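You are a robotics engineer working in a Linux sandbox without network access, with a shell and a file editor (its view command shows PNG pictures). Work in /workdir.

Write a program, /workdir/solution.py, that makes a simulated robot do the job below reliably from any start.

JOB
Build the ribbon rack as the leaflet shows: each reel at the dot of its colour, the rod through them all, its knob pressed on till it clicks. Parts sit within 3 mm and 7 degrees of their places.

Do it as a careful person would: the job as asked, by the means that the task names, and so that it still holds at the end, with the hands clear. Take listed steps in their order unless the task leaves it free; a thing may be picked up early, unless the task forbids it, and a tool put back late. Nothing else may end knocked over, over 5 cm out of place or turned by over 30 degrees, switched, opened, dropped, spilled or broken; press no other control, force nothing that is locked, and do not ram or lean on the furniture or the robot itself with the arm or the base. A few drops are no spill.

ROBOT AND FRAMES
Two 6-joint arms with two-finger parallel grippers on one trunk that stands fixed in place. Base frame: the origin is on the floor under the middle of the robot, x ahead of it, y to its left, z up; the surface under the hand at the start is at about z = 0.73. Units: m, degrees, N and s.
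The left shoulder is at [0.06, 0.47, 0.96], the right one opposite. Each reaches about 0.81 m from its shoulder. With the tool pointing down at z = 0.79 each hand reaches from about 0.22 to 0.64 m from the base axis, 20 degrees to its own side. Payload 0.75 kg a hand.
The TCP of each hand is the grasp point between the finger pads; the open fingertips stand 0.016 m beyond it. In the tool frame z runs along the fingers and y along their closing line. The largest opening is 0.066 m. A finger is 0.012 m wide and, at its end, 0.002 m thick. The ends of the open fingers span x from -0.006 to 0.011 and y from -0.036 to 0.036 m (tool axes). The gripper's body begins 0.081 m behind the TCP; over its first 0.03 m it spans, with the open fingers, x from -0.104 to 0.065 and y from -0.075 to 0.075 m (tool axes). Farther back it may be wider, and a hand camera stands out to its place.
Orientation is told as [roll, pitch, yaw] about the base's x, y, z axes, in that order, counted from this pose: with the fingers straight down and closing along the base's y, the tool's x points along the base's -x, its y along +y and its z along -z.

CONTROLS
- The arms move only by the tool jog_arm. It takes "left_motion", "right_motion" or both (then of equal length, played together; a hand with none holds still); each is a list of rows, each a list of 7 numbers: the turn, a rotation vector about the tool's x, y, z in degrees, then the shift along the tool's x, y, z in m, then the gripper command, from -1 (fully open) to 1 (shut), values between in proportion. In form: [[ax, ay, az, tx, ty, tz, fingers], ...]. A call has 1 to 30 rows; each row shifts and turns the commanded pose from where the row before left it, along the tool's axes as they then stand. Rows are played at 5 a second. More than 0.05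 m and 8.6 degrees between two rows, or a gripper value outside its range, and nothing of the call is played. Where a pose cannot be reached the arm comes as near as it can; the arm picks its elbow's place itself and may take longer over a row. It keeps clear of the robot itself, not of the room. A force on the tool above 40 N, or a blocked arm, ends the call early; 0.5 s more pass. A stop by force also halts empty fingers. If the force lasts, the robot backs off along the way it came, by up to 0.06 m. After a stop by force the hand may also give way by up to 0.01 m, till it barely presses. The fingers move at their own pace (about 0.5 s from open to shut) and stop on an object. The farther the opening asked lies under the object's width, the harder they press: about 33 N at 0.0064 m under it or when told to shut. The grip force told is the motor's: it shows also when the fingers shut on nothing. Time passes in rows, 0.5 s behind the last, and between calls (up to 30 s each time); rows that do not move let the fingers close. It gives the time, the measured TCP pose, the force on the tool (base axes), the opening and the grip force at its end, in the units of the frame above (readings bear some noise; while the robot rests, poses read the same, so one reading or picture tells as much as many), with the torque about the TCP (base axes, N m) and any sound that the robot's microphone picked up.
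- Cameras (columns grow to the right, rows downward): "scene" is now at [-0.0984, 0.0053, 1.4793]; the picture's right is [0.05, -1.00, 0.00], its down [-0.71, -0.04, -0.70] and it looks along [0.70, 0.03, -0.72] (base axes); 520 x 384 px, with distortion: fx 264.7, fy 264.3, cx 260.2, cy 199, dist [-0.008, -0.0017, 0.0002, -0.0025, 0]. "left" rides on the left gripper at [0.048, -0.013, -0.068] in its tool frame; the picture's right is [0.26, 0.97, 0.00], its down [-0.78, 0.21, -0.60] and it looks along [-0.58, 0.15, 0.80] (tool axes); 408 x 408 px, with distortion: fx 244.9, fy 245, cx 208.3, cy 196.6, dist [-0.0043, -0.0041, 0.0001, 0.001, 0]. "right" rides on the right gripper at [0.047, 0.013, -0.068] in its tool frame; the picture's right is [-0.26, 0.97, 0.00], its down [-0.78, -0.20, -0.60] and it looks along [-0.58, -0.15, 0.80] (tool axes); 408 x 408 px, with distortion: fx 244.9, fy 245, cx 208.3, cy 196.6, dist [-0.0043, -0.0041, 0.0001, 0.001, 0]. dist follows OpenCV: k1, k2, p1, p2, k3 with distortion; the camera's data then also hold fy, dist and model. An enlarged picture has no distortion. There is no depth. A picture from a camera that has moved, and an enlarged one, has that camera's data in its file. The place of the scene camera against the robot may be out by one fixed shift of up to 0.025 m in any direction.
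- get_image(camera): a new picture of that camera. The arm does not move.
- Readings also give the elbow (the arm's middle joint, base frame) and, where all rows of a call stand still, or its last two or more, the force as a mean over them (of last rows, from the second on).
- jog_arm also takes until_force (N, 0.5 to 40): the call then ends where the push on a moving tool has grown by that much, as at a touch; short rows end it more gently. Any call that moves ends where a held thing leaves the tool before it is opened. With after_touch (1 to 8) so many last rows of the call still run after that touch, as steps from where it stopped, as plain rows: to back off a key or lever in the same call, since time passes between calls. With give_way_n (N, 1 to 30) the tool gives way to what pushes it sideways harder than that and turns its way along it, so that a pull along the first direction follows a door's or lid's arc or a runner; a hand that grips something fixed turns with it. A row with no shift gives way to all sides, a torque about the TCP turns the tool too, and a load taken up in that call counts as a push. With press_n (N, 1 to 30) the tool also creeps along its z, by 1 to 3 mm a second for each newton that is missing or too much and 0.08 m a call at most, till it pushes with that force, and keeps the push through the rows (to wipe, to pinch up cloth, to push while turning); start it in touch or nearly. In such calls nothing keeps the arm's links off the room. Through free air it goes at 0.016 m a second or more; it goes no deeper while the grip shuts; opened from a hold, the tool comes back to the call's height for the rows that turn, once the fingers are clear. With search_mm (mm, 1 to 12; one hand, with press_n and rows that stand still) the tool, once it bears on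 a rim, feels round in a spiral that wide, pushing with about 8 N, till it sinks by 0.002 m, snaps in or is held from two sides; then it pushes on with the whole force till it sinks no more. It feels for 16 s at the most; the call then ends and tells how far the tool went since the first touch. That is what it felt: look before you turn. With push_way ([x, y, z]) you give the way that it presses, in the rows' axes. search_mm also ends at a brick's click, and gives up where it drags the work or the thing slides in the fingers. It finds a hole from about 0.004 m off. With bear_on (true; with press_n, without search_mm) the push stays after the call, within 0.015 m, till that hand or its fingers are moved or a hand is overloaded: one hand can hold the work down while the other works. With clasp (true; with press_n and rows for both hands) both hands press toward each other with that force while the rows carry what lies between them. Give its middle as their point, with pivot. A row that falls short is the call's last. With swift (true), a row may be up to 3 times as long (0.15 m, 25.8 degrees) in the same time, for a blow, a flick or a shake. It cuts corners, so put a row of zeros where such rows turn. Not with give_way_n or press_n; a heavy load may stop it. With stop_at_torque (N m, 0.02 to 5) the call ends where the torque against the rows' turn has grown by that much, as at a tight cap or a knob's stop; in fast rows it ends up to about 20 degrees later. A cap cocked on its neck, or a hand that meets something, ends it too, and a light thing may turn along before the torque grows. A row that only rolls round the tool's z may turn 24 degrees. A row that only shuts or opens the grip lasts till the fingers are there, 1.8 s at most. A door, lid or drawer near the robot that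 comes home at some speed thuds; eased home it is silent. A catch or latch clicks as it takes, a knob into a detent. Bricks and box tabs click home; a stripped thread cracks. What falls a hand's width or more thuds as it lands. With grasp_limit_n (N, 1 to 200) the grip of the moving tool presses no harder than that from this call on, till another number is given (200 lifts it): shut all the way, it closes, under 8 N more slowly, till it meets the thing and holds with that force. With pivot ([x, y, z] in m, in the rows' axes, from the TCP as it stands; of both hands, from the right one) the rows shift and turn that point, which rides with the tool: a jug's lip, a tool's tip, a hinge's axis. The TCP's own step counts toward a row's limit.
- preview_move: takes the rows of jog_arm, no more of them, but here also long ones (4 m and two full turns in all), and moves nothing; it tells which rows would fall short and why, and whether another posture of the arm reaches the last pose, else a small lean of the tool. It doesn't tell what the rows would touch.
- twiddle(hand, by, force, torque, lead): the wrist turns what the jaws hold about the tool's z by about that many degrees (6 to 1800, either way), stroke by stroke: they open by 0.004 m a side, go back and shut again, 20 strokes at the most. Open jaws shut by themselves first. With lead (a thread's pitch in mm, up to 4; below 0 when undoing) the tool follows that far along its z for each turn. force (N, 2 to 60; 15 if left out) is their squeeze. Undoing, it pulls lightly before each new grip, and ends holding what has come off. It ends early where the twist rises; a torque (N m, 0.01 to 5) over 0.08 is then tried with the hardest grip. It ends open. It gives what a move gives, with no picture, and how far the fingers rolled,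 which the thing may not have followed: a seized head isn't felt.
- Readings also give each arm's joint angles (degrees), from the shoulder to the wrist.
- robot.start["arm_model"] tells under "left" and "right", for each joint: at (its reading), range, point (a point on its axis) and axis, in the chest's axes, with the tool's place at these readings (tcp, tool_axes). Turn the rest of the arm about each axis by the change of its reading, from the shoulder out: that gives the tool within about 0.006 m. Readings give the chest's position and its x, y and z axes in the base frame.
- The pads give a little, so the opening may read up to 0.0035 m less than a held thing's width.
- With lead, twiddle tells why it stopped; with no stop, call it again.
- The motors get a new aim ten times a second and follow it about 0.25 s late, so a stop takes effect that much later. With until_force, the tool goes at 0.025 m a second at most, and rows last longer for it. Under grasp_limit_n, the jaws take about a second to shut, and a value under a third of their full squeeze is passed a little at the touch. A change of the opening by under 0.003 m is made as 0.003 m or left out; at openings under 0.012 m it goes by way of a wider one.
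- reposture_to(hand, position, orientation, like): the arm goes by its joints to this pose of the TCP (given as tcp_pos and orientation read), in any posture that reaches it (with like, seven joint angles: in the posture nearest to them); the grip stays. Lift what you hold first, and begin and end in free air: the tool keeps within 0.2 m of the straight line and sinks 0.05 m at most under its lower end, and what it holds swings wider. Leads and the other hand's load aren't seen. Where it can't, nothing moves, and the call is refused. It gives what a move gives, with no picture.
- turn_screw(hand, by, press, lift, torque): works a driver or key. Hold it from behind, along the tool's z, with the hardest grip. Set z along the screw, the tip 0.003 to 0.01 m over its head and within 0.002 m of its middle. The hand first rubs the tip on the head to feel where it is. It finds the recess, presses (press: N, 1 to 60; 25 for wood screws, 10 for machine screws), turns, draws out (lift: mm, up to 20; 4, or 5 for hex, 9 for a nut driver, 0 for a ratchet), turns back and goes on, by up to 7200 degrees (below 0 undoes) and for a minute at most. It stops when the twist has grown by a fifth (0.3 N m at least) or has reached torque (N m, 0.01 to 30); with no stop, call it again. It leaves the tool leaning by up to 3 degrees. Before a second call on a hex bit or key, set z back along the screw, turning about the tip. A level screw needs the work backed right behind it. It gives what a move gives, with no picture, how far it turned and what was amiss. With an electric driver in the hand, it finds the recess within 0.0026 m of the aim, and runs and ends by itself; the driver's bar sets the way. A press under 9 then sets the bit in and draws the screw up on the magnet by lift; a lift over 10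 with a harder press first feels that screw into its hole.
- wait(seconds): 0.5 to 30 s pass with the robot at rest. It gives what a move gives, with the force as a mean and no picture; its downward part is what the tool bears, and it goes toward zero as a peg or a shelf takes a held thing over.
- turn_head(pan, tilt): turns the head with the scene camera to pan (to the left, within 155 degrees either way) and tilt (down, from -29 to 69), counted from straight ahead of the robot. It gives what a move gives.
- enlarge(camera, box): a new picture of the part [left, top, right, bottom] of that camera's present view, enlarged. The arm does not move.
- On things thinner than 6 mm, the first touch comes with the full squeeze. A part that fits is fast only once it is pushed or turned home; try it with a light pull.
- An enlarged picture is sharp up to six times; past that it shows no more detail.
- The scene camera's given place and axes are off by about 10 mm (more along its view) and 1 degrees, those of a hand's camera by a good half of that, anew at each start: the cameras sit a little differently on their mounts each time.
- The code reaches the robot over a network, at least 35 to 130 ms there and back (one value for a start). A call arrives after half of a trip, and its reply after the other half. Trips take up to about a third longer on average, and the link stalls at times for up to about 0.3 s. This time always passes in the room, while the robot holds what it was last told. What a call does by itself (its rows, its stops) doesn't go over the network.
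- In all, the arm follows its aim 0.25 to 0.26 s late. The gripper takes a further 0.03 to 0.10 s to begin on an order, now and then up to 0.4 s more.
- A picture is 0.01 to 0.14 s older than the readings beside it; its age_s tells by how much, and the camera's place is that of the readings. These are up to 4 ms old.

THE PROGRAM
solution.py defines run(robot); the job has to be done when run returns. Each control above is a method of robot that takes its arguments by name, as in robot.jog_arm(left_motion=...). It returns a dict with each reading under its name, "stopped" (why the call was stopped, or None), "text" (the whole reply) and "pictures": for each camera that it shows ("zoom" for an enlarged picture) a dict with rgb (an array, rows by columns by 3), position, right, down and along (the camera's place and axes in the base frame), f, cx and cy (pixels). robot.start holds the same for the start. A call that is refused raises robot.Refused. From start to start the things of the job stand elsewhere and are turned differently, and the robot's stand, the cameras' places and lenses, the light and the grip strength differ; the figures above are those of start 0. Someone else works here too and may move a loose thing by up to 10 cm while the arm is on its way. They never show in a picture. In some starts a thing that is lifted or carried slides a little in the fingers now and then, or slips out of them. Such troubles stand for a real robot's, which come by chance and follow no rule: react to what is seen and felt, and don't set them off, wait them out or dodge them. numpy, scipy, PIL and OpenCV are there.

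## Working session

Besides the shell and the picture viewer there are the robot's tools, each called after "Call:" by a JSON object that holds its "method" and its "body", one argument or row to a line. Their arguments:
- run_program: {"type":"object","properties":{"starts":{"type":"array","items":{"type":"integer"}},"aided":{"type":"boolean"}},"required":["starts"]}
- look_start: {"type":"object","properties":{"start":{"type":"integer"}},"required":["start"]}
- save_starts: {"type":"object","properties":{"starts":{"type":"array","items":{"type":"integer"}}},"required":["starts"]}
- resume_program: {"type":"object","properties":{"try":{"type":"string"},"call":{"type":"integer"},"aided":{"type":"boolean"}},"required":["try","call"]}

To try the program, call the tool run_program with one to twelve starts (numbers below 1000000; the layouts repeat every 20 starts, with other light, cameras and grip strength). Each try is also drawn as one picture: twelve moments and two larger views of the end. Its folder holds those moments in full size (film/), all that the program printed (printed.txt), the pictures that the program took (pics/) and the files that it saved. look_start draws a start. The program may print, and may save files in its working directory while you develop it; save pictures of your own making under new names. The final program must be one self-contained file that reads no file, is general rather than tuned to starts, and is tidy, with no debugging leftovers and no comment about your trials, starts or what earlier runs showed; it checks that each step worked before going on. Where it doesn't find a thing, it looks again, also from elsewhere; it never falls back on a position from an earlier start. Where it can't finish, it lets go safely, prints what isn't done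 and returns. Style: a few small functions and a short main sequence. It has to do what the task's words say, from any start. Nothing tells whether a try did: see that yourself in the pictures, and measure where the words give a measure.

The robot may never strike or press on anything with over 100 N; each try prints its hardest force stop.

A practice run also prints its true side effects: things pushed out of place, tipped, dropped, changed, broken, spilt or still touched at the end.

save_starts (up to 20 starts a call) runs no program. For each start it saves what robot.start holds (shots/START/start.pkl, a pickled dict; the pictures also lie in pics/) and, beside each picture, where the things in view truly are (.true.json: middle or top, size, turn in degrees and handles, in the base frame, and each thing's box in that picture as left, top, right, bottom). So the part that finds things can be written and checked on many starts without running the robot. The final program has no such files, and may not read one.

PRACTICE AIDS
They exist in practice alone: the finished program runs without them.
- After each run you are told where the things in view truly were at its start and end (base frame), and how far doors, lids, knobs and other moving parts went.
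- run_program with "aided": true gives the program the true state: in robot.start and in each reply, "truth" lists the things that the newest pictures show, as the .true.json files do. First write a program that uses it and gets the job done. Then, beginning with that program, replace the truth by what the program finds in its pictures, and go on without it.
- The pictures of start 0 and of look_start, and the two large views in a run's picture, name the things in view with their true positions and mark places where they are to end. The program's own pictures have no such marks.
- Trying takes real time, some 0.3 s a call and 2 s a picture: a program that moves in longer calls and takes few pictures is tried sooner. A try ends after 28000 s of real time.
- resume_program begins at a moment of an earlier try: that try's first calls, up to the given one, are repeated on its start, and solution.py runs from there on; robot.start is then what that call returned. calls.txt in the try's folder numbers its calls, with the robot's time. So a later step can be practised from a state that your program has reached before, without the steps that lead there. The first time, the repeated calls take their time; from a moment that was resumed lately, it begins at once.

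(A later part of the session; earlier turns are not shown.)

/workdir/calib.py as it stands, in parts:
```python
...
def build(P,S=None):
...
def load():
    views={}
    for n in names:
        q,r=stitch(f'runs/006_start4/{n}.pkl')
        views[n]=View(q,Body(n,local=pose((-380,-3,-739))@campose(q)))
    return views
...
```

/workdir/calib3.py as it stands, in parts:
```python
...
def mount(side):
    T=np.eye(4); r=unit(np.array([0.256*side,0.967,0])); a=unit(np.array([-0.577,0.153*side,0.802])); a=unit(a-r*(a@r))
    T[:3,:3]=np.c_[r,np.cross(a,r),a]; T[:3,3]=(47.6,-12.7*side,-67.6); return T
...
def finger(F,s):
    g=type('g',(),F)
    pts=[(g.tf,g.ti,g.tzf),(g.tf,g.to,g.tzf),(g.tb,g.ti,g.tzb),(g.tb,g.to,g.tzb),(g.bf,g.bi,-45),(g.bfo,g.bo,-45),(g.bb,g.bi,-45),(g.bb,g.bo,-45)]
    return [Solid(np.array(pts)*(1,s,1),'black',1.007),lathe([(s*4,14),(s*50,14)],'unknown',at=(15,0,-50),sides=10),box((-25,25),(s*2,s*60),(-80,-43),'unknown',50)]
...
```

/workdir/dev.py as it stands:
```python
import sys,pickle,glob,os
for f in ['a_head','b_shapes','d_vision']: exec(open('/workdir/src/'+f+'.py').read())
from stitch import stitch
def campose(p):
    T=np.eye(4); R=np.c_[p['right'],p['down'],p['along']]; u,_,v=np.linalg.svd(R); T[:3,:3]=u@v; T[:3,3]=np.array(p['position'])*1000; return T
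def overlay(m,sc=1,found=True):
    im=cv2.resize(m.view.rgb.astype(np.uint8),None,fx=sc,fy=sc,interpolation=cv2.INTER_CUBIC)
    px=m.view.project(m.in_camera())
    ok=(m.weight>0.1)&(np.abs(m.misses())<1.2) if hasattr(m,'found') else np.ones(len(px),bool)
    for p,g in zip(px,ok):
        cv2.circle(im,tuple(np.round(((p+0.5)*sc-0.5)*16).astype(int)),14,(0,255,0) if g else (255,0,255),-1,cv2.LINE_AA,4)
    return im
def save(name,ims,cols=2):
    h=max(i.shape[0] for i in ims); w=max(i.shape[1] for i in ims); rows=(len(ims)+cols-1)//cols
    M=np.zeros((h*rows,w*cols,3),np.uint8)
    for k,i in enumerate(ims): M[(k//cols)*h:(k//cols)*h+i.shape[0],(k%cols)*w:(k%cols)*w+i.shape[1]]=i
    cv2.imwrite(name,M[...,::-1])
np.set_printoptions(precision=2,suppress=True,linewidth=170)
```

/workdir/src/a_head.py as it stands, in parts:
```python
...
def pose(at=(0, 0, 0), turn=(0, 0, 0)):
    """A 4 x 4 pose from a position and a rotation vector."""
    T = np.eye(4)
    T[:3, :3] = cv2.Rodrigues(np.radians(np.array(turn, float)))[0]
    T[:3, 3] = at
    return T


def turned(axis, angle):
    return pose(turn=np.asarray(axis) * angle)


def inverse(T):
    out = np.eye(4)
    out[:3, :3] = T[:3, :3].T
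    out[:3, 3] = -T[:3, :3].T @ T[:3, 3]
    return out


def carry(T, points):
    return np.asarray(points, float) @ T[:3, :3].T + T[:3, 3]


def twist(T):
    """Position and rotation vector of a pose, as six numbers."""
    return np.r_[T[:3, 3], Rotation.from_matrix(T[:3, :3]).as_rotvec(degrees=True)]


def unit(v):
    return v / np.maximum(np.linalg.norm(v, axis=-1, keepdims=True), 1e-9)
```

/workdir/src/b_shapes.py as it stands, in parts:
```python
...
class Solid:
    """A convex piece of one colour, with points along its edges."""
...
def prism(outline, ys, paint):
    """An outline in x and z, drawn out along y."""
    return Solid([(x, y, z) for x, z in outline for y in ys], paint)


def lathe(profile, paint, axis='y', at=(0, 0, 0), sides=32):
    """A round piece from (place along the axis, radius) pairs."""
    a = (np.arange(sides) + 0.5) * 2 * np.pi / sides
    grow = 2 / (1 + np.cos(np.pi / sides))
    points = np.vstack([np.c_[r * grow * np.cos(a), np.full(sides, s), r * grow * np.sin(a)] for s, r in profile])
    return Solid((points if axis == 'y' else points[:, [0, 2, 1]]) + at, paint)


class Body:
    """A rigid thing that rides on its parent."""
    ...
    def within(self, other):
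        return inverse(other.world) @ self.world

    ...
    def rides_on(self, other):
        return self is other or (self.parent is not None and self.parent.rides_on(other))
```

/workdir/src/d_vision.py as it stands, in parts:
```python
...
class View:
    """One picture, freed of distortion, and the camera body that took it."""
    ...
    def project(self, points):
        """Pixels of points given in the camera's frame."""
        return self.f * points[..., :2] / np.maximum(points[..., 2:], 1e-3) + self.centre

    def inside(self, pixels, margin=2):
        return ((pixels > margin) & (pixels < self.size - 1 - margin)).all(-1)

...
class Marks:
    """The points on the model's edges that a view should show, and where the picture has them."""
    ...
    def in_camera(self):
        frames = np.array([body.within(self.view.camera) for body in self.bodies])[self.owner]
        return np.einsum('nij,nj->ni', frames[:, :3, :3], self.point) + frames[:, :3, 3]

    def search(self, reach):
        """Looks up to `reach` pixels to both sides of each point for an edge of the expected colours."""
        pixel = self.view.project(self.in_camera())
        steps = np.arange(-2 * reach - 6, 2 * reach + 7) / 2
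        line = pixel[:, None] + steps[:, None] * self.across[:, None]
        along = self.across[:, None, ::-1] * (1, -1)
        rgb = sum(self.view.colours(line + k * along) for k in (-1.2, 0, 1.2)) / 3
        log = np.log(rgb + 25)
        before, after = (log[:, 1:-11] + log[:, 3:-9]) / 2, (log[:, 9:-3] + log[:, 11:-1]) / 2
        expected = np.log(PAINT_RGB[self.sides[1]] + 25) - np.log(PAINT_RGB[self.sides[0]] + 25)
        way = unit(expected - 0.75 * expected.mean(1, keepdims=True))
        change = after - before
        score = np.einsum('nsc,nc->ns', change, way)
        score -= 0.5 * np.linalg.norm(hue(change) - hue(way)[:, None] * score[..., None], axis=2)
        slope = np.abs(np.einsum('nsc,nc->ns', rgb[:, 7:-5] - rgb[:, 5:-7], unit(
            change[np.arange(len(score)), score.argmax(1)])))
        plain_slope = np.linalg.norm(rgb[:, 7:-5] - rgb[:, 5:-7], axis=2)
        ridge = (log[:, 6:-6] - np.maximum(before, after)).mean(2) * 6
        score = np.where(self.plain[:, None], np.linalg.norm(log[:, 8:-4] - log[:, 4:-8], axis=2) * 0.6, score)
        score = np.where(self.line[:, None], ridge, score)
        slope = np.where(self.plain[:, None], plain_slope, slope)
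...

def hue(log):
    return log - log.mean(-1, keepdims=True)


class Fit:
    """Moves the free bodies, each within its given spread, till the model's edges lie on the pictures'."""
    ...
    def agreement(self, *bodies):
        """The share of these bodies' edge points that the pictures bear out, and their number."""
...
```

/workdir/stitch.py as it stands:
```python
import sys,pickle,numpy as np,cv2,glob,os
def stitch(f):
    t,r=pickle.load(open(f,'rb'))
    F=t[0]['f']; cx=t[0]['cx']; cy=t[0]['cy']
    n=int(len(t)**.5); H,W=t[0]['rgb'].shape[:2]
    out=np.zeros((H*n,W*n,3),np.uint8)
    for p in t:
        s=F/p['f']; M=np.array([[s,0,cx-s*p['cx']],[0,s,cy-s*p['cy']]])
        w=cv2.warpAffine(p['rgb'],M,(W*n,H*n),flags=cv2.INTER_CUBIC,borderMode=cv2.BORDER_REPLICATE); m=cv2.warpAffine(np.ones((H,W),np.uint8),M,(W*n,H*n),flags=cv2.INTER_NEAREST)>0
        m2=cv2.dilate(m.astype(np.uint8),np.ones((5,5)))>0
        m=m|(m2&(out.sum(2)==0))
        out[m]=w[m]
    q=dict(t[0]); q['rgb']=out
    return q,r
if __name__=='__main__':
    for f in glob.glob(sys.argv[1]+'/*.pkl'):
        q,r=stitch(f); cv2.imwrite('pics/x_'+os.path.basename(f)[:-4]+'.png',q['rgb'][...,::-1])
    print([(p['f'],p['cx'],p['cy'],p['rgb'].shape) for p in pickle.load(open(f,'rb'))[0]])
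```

View /workdir/pics/m1.png

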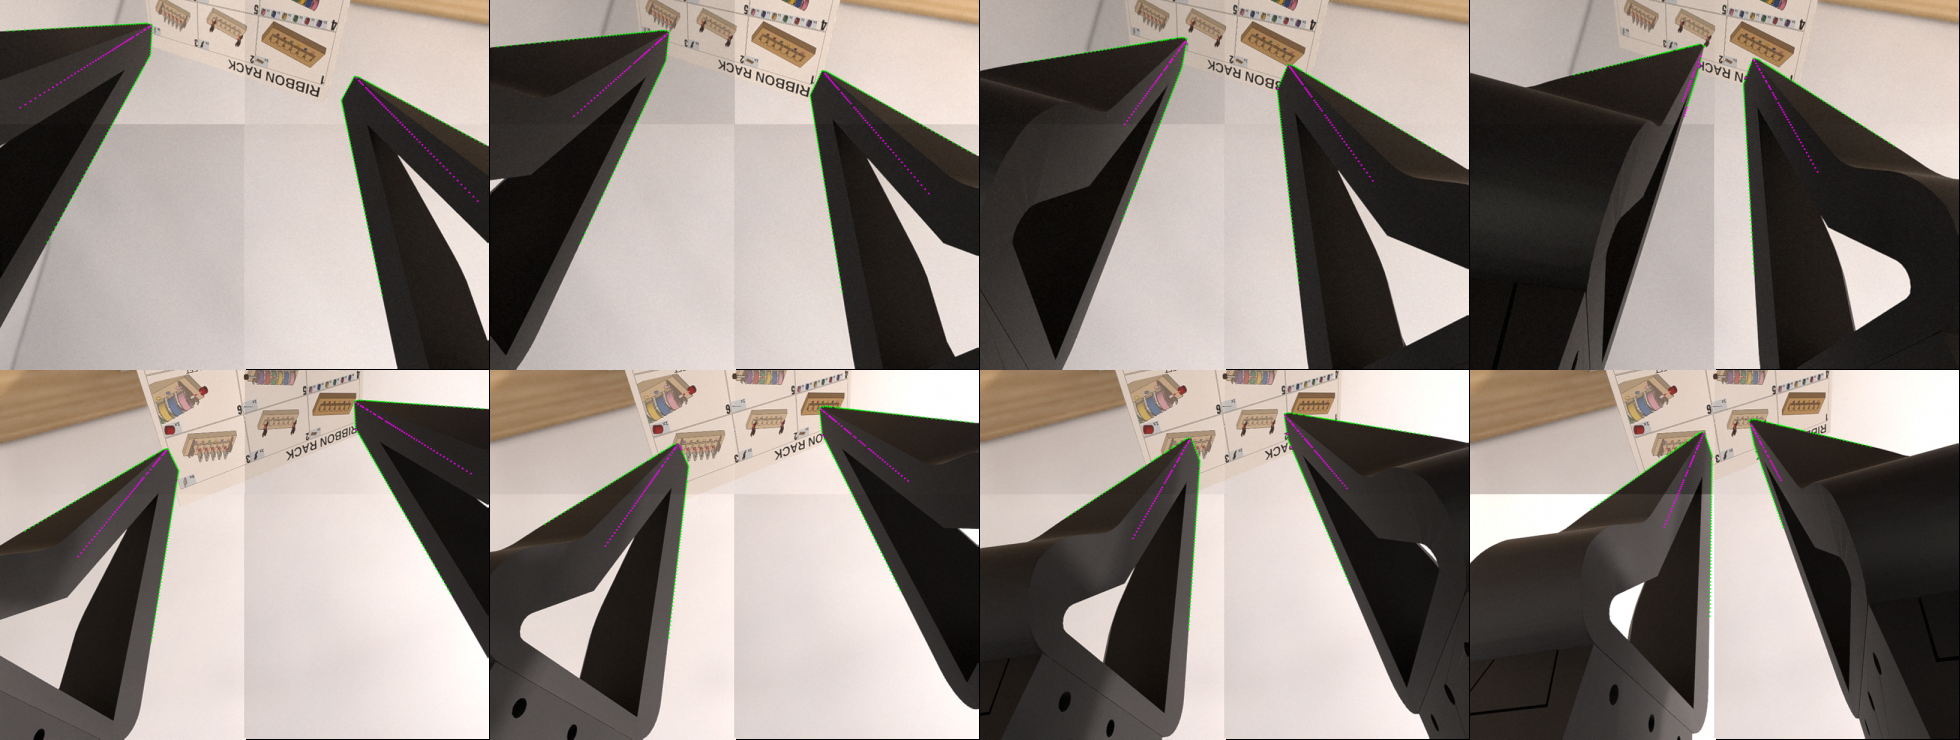

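```bash
cd /workdir; cat > t4.py <<'EOF'
from calib3 import *
hand=Body('h'); B=[Body('f',finger(F,s),hand,pose((0,s*33,0))) for s in (-1,1)]
back=Body('back',[box((-900,900),(-900,900),(300,310),'white',500),box((-310,-300),(-900,900),(-900,900),'white',500)],hand)
out=[]
for s in range(20):
    r=pickle.load(open(f'shots/{s}/start.pkl','rb'))
    for h,side in (('left',1),('right',-1)):
        cam=Body('c',parent=hand); v=View(r['pictures'][h],cam); best=None
        for d in [(0,0,0),(-4,0,0),(4,0,0),(0,-4,0),(0,4,0),(0,0,5),(0,0,-5)]:
            cam.local=pose(d)@mount(side); cam.local[:3,:3]=turned(Y,-4.6)[:3,:3]@cam.local[:3,:3]
            f=Fit([v],B+[back],{cam:[5,5,5,1,1,1]},B,(20,12,7,4,3)); a=f.agreement()[0]
            if best is None or a>best[0]: best=a,cam.local
        T=best[1]; o=np.r_[best[0],T[:3,3]-mount(side)[:3,3],twist(T@inverse(mount(side)))[3:]]; out.append(o)
out=np.array(out); print(out[:12]); ok=out[:,0]>0.75; print(ok.sum(),np.median(out[ok],0),out[ok].mean(0),out[ok].std(0))
m=out[ok].mean(0); M=mount(0)[:3,3]
G=pose(M)@turned(Y,-m[5])@pose(-M-m[1:4]*(1,0,1))
g=type('g',(),F)
print(carry(G,[(g.tf,g.ti,g.tzf),(g.tf,g.to,g.tzf),(g.tb,g.ti,g.tzb),(g.tb,g.to,g.tzb),(g.bf,g.bi,-45),(g.bfo,g.bo,-45),(g.bb,g.bi,-45),(g.bb,g.bo,-45)]))
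EOF
time python3 t4.py
```

```text
[[ 0.9   5.59  5.69 -1.7  -0.29 -4.14 -0.14]
 [ 0.79  1.83 -2.77 -0.09 -0.09 -4.23  0.15]
 [ 0.9  -0.51  0.   -1.44 -0.23 -4.57 -0.45]
 [ 0.87  1.16 -1.54  2.27 -0.04 -4.6  -0.1 ]
 [ 0.96  4.49  3.85  3.82 -0.01 -4.01 -0.34]
 [ 0.88 -6.19  4.2   6.48  0.   -4.79 -0.56]
 [ 0.84 -1.68 -0.03 -1.2  -0.18 -5.21  0.06]
 [ 0.96  0.02 -6.81  8.09  0.44 -4.91  0.06]
 [ 0.95 -2.32  0.26  2.34  0.05 -4.86 -0.21]
 [ 0.92  3.45 -4.36 -4.53 -0.48 -4.52  0.22]
 [ 0.98  4.2   1.97  0.04 -0.65 -4.22 -0.1 ]
 [ 0.92  5.55 -7.05  0.41  0.42 -4.82  0.29]]
37 [ 0.91  1.08  0.45  2.34 -0.11 -4.68 -0.07] [ 0.9   0.76  0.48  3.1  -0.08 -4.64 -0.01] [0.06 3.76 3.35 4.92 0.35 0.39 0.44]
[[  8.28  -0.14  16.36]
 [  8.28   1.66  16.36]
 [ -1.58  -0.14  16.17]
 [ -1.58   1.66  16.17]
 [ 14.41   5.77 -45.34]
 [ 20.41  29.54 -45.83]
 [-22.84   5.77 -42.32]
 [-22.84  29.54 -42.32]]
real	0m7.189s
user	0m7.376s
sys	0m0.088s
```

```bash
cd /workdir
cat > src/c_kit.py <<'EOF'
# ---------------------------------------------------------------- the kit

MAT_HEIGHT = 739.0
SLOT_PITCH, SLOT_FLOOR, BASE_TOP, AXLE = 34.0, 20.0, 32.0, 60.0
ROD_TIP, ROD_NECK, ROD_BUTT = 122.0, -104.0, -122.0
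COLOURS = ('red', 'pink', 'yellow', 'blue', 'purple', 'green')


def plate_shape(paint):
    outline = [(-22, 0), (22, 0), (22, 48), (16, 54), (-16, 54), (-22, 48)]
    return [prism(outline, (-3, 3), paint), lathe([(-3.05, 4.9), (3.05, 4.9)], 'hole', at=(0, 0, 40), sides=20)]


def end_shape():
    pins = [lathe([(24, 2.5), (33, 2.5), (36, 1.2)], 'steel', 'z', (x, 0, 0), 12) for x in (-50, 50)]
    return plate_shape('brown') + [box((-58, 58), (-3, 3), (12.6, 24), 'brown')] + pins


def reel_shape(colour):
    flanges = [lathe([(y * 12, 28), (y * 10.4, 28)], 'white') for y in (-1, 1)]
    rings = [lathe([(-12 - out, r), (12 + out, r)], paint)
             for out, r, paint in ((0.04, 21.9, colour), (0.08, 14, 'white'), (0.12, 8, 'hole'))]
    return flanges + [lathe([(-10.4, 26.7), (10.4, 26.7)], colour)] + rings


def rod_shape():
    return [lathe([(ROD_NECK, 3), (ROD_TIP - 8, 3), (ROD_TIP, 1.2)], 'steel', sides=16),
            lathe([(ROD_BUTT, 8.5), (ROD_BUTT + 3, 11), (ROD_NECK - 2, 11), (ROD_NECK, 9)], 'brown', sides=24)]


def knob_shape():
    return [lathe([(-11, 10), (-10, 11), (8, 11), (11, 8)], 'red', sides=24)]


def rail_shape():
    holes = [lathe([(-4.05, 3.5), (4.05, 3.5)], 'hole', 'z', (0, y, 0), 16) for y in (-102, 102)]
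    return [box((-6, 6), (-114, 114), (-4, 4), 'brown')] + holes


def base_shape(dots=('dot',) * 6):
    solids = [box((-62, 62), (-125, 125), (2, BASE_TOP), 'wood')]
    solids += [box((-22.3, 22.3), slot_y(k) + np.array([-3.3, 3.3]), (31.9, 32.05), 'slot') for k in range(7)]
    for k, paint in enumerate(dots):
        y = slot_y(k + 0.5)
        solids.append(lathe([(31.9, 6.5), (32.05, 6.5)], paint, 'z', (-34, y, 0), 20))
        solids += [prism([(s * 9.5, 32), (s * 24, 32), (s * 24, 39.3), (s * 20.8, 39.3)], (y - 11, y + 11), 'wood')
                   for s in (-1, 1)]
    return solids


def slot_y(k):
    return (k - 3) * SLOT_PITCH


def mat_body():
    """The mat with its grid and the holders; the origin is in the middle of its top."""
    solids = [box((-164.7, 164.7), (-439.7, 439.7), zs, paint, 3) for zs, paint in (((-0.8, 0), 'mat'), ((-9, -0.8), 'wood'))]
    solids += [box((63.2, 127.2), (-411.8, -179.8), (0, 10), 'wood'), box((-101.8, -37.8), (-359.9, -229.9), (0, 10), 'wood')]
    solids += [box((-62, -38), (y - 7, y + 7), (0, 18), 'unknown') for y in (-76, 70)]
    solids += [box((x - 8, x + 8), (y - 6, y + 6), (0, 7), 'unknown') for x in (-97.7, -141.9) for y in (-60, 60)]
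    solids += [box((x - 22, x + 22), (y - 12, y + 12), (0, 7), 'unknown') for x, y in REEL_STANDS]
    solids.append(box((-138, -110), (201, 221), (0, 5), 'unknown'))
    mat = Body('mat', solids, local=pose((400, 0, MAT_HEIGHT)))
    grid = [(x, y, 0, *Y, *Z, *Z) for x in range(-150, 151, 50) for y in range(-424, 425, 3)]
    grid += [(x, y, 0, *X, *Z, *Z) for y in range(-425, 426, 50) for x in range(-149, 150, 3)]
    mat.edges = np.vstack([mat.edges, grid])
    return mat


REEL_STANDS = [(x, y) for x in (-40.5, 84.5) for y in (230.3, 305.3, 380.3)]


class Kit:
    """Every thing of the job, first where the mat's holders would have it."""

    def __init__(self):
        self.mat = mat = mat_body()
        leaflet = prism([(200, -9), (330, -9), (330, 260), (290, 260)], (-215, 215), 'unknown')
        self.table = Body('table', [box((-185, 200), (-470, 460), (-40, -9), 'wood', 500), leaflet], mat)
        self.base = Body('base', base_shape(), mat, pose((70, 0, 0)))
        self.ends = [Body('end', end_shape(), mat, pose((-69.8, y, 0))) for y in (-249.9, -339.9)]
        self.dividers = [Body('divider', plate_shape('white'), mat, pose((95.2, -199.8 - 48 * k, 0))) for k in range(5)]
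        self.reels = [Body('reel', reel_shape('dot'), mat, pose((x, y, 28))) for x, y in REEL_STANDS]
        self.rod = Body('rod', rod_shape(), mat, pose((-50.4, -0.5, 16.5)))
        self.knob = Body('knob', knob_shape(), mat, pose((-124, 211.4, 11)))
        self.rails = [Body('rail', rail_shape(), mat, pose((x, 0, 11))) for x in (-97.7, -141.9)]
        self.parts = self.ends + self.dividers + self.reels + [self.rod, self.knob] + self.rails
        self.things = [mat, self.base] + self.parts


def finger_shape(side):
    """One finger, with its tip's inner face at y = 0."""
    corners = [(x, y, 16) for x in (-2.1, 7.8) for y in (-0.1, 1.7)]
    corners += [(19, 5.8, -45.6), (19.9, 29.5, -46.1), (-23.3, 5.8, -42.6), (-23.3, 29.5, -42.6)]
    return [Solid(np.array(corners) * (1, side, 1), 'black', 1.0),
            lathe([(side * 5, 13), (side * 34, 13)], 'unknown', at=(17, 0, -49), sides=10),
            box((-25, 22), (side * 5, side * 40), (-81, -42), 'unknown')]


def palm_shape():
    """The gripper's body, its bracket, the camera and the wrist, in the tool's frame."""
    return [box((-30, 35), (-75, 75), (-150, -81), 'unknown'), box((-106, -30), (-26, 26), (-150, -81), 'unknown'),
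            box((35, 66), (-30, 30), (-105, -60), 'unknown'), box((-35, 35), (-35, 35), (-235, -150), 'unknown')]


EOF
cat > src/e_arm.py <<'EOF'
# ---------------------------------------------------------------- the arms

FINGERS_DOWN = np.diag([-1.0, 1.0, -1.0, 1.0])
UPPER_ARM, FOREARM, WRIST = np.array([60.0, 0, 300]), 300.0, 200.0
JOINT_LOW, JOINT_HIGH = np.array([-170, -100, 5, -170, 0, -170]), np.array([170, 68, 170, 170, 122, 170])


def links(side, q):
    """The frames of the six joints and of the tool; side is 1 for the left arm and -1 for the right."""
    frames = [pose((60, 470 * side, 960), (0, 0, -side * q[0]))]
    for at, axis, angle in (((0, 0, 0), Y, q[1]), (UPPER_ARM, Y, q[2]), (FOREARM * Z, -side * Z, q[3]),
                            ((0, 0, 0), Y, q[4]), ((0, 0, 0), -side * Z, q[5]), (WRIST * Z, Z, 0)):
        frames.append(frames[-1] @ pose(at, axis * angle))
    return frames


def joints_for(side, T):
    """Joint angles for a tool pose, and by how much the wrist lies beyond the stretched arm."""
    wrist = T[:3, 3] - WRIST * T[:3, 2] - (60, 470 * side, 960)
    upper, span = np.linalg.norm(UPPER_ARM), np.linalg.norm(wrist)
    bend = np.arccos(np.clip((span ** 2 - upper ** 2 - FOREARM ** 2) / (2 * upper * FOREARM), -1, 1))
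    lean = np.arctan2(np.hypot(*wrist[:2]), wrist[2]) - np.arctan2(FOREARM * np.sin(bend), upper + FOREARM * np.cos(bend))
    offset = np.arctan2(UPPER_ARM[0], UPPER_ARM[2])
    swing, shoulder, elbow = np.degrees([np.arctan2(wrist[1], wrist[0]), lean - offset, bend + offset])
    R = (turned(Z, swing) @ turned(Y, shoulder + elbow))[:3, :3].T @ T[:3, :3]
    roll, pitch, spin = np.degrees([np.arctan2(R[1, 2], R[0, 2]), np.arccos(np.clip(R[2, 2], -1, 1)),
                                    np.arctan2(R[2, 1], -R[2, 0])])
    return np.array([-side * swing, shoulder, elbow, -side * roll, pitch, -side * spin]), span


def jacobian(side, q):
    """Shift and turn of the tool, in its own frame, for a degree of each joint."""
    frames = links(side, q)
    back = inverse(frames[-1])
    columns = []
    for frame, axis in zip(frames, (-side * Z, Y, Y, -side * Z, Y, -side * Z)):
        local = back @ frame
        way = local[:3, :3] @ axis
        columns.append(np.r_[np.radians(np.cross(local[:3, 3], way)), way])
    return np.array(columns).T


def read_pose(reply, name):
    T = np.eye(4)
    T[:3, :3] = Rotation.from_euler('xyz', reply[name + '_orientation'], degrees=True).as_matrix()
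    T[:3, 3] = np.array(reply[name + '_tcp_pos']) * 1000
    return T @ FINGERS_DOWN


def camera_pose(picture):
    T = np.eye(4)
    T[:3, :3] = Rotation.from_matrix(np.c_[picture['right'], picture['down'], picture['along']]).as_matrix()
    T[:3, 3] = np.array(picture['position']) * 1000
    return T


EOF
python3 - <<'EOF'
s=open('src/d_vision.py').read()
s=s.replace('''def hue(log):''','''def sweep(view, bodies, wanted, body, locals_, width):
    """Puts the body at the one of these local poses where the picture's contrasts fit best; returns the score."""
    marks = Marks(view, bodies, wanted, max(5, width))
    use = ~marks.plain & ~marks.line
    if use.sum() < 8:
        return 0.0
    use = np.flatnonzero(use)[::use.sum() // 400 + 1]
    at, across, way = marks.in_camera()[use], marks.across[use], marks.way()[use]
    T = body.parent.within(view.camera) if body.parent else inverse(view.camera.world)
    moves = T @ locals_ @ inverse(T @ body.local)
    if view.camera.rides_on(body):
        moves = np.linalg.inv(moves)
    log = cv2.GaussianBlur(np.log(view.rgb + 25), (0, 0), width * 0.6)
    scores = []
    for chunk in np.array_split(moves, len(moves) // 500 + 1):
        pixel = view.project(at @ chunk[:, :3, :3].transpose(0, 2, 1) + chunk[:, None, :3, 3])
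        after, before = (cv2.remap(log, (pixel + s * width * across).astype(np.float32), None, cv2.INTER_LINEAR)
                         for s in (1, -1))
        scores.append((np.tanh(((after - before) * way).sum(2) / 0.35) * view.inside(pixel, width)).mean(1))
    scores = np.concatenate(scores)
    body.local = np.array(locals_[scores.argmax()])
    return scores.max()


def variations(*ranges):
    """Poses for all combinations of six ranges, each given as (half its width, its step) or 0."""
    axes = [np.arange(-r[0], r[0] + 1e-6, r[1]) if r else [0.0] for r in ranges]
    steps = np.stack(np.meshgrid(*axes), -1).reshape(-1, 6)
    poses = np.tile(np.eye(4), (len(steps), 1, 1))
    poses[:, :3, :3] = Rotation.from_rotvec(steps[:, 3:], degrees=True).as_matrix()
    poses[:, :3, 3] = steps[:, :3]
    return poses


def hue(log):''')
s=s.replace('''        expected = np.log(PAINT_RGB[self.sides[1]] + 25) - np.log(PAINT_RGB[self.sides[0]] + 25)
        way = unit(expected - 0.75 * expected.mean(1, keepdims=True))
        change = after - before
''','''        way, change = self.way(), after - before
''')
s=s.replace('''    def search(self, reach):''','''    def way(self):
        """The change of colour expected across each edge; brightness counts little, since shade alters it."""
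        expected = np.log(PAINT_RGB[self.sides[1]] + 25) - np.log(PAINT_RGB[self.sides[0]] + 25)
        return unit(expected - 0.75 * expected.mean(1, keepdims=True))

    def search(self, reach):''')
open('src/d_vision.py','w').write(s)
s=open('dev.py').read().replace("['a_head','b_shapes','d_vision']","['a_head','b_shapes','c_kit','d_vision','e_arm']")
open('dev.py','w').write(s)
EOF
cat > t5.py <<'EOF'
from dev import *
import json,time
ims=[]
t=time.time(); kit=Kit(); print('kit',time.time()-t)
for s in range(20):
    t=time.time()
    r=pickle.load(open(f'shots/{s}/start.pkl','rb')); p=r['pictures']['scene']
    cam=Body('scene',local=camera_pose(p)); v=View(p,cam); B=[kit.table]+kit.things
    kit.mat.local=pose((420,0,MAT_HEIGHT)); kit.base.local=pose((70,0,0))
    a=sweep(v,[kit.table,kit.mat],[kit.mat],kit.mat,kit.mat.local@variations((140,10),(200,10),0,0,0,(8,4)),4)
    Fit([v],B,{kit.mat:[20,20,0,0,0,3],cam:[3,3,10,1,1,1]},[kit.mat],(7,4,3))
    b=sweep(v,B,[kit.base],kit.base,kit.base.local@variations((90,6),(140,7),0,0,0,(32,4)),2.5)
    f=Fit([v],B,{kit.mat:[20,20,0,0,0,3],cam:[3,3,10,1,1,1],kit.base:[10,10,0,0,0,5]},kit.things,(4,3))
    th=json.load(open(f'shots/{s}/pics/000_scene.true.json'))['things']
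    rod=[t for t in th if t['name']=='reel rod'][0]; ba=[t for t in th if 'base' in t['name']][0]
    e=twist(kit.rod.world)[:2]-np.array(rod['centre'][:2])*1000
    print(s,'%.2f %.2f'%(a,b),np.array(f.agreement(kit.mat)+f.agreement(kit.base)),e,twist(kit.base.world)[:2]-np.array(ba['centre'][:2])*1000-e,'%.1f'%((twist(kit.base.world)[5]-ba['yaw'])%180-90),twist(kit.base.local)[[0,1,5]],'%.1f'%(time.time()-t))
    if s in(0,2,4,11):
        im=overlay(f.marks[0],3); 
        for c in kit.table.solids[1].corners: cv2.circle(im,tuple((v.project(carry(kit.table.within(cam),c))*3).astype(int)),4,(255,0,0))
        u=v.project(kit.mat.within(cam)[:3,3])*3; ims.append(im[max(0,int(u[1])-380):int(u[1])+150,int(u[0])-470:int(u[0])+470])
save('pics/m1.png',ims,2)
EOF
python3 t5.py
```

```text
kit 0.21688413619995117
0 0.63 0.72 [  0.64 484.     0.91  46.  ] [6.4 3.6] [-0.02  0.54] 0.8 [107.46  33.61  -3.03] 0.3
1 0.64 0.82 [  0.7 488.    1.   55. ] [3.3  5.25] [-0.09  0.01] -0.7 [ 86.44  31.81 -14.56] 0.3
2 0.68 0.90 [  0.72 453.     1.    74.  ] [-6.86 -5.64] [ 0.18 -1.44] -0.3 [55.79  0.05  0.11] 0.3
3 0.72 0.90 [  0.71 486.     1.    57.  ] [14.25  4.18] [-0.5  -1.11] -0.3 [ 85.2  -29.11  -2.08] 0.3
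4 0.53 0.88 [  0.61 423.     1.    56.  ] [ 21.37 -10.32] [-0.28 -1.53] -0.5 [62.13 21.92 -8.99] 0.3
5 0.60 0.85 [  0.74 488.     1.    52.  ] [21.55 -4.43] [ 1.01 -1.25] 0.0 [105.62  60.35  -5.8 ] 0.3
6 0.71 0.90 [  0.65 533.     1.    73.  ] [7.67 1.54] [-0.85  0.64] 0.4 [62.34 42.23  3.96] 0.3
7 0.73 0.86 [  0.67 468.     0.92  74.  ] [-1.14 10.81] [0.29 0.39] -0.3 [55.89 -0.07 -0.28] 0.3
8 0.67 0.90 [  0.65 446.     0.96  74.  ] [1.5  7.37] [0.28 0.05] 0.2 [55.88  0.28  0.1 ] 0.3
9 0.66 0.77 [  0.67 442.     0.89  63.  ] [8.89 8.3 ] [-0.2   0.77] -0.0 [72.59 41.99 14.44] 0.3
10 0.70 0.91 [  0.75 526.     0.94  83.  ] [-1.72  0.55] [ 0.07 -1.93] -0.8 [55.67  0.15 -0.01] 0.3
11 0.68 0.90 [  0.67 426.     0.96  76.  ] [-5.21  2.8 ] [ 0.35 -1.69] -1.4 [56.02 -0.15 -0.22] 0.3
12 0.70 0.81 [  0.62 422.     1.    40.  ] [ 7.94 -3.18] [-1.21  3.59] 1.6 [ 90.39   6.08 -11.4 ] 0.3
13 0.73 0.91 [  0.71 434.     1.    74.  ] [13.71 10.67] [ 0.42 -1.12] -0.4 [56.03 -0.08 -0.18] 0.3
14 0.77 0.85 [  0.73 540.     1.    57.  ] [7.99 7.32] [-0.53  0.61] 0.5 [78.48 74.41 -2.85] 0.3
15 0.70 0.84 [  0.62 439.     1.    53.  ] [5.51 1.4 ] [ 0.17 -1.56] -0.6 [83.69 48.16  2.53] 0.3
16 0.69 0.89 [  0.67 463.     1.    76.  ] [-11.22  -9.18] [ 0.13 -1.64] -0.4 [55.74  0.04  0.14] 0.3
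17 0.72 0.92 [  0.68 450.     1.    69.  ] [14.26  2.97] [ 0.52 -0.66] 0.0 [56.14 -0.24 -0.08] 0.3
18 0.74 0.90 [  0.69 530.     1.    83.  ] [-3.1   2.53] [ 0.23 -0.61] -0.3 [55.83  0.26 -0.08] 0.4
19 0.70 0.85 [  0.67 451.     0.96  52.  ] [9.28 2.17] [-1.26  0.48] -0.4 [73.59 35.13 11.21] 0.3
```

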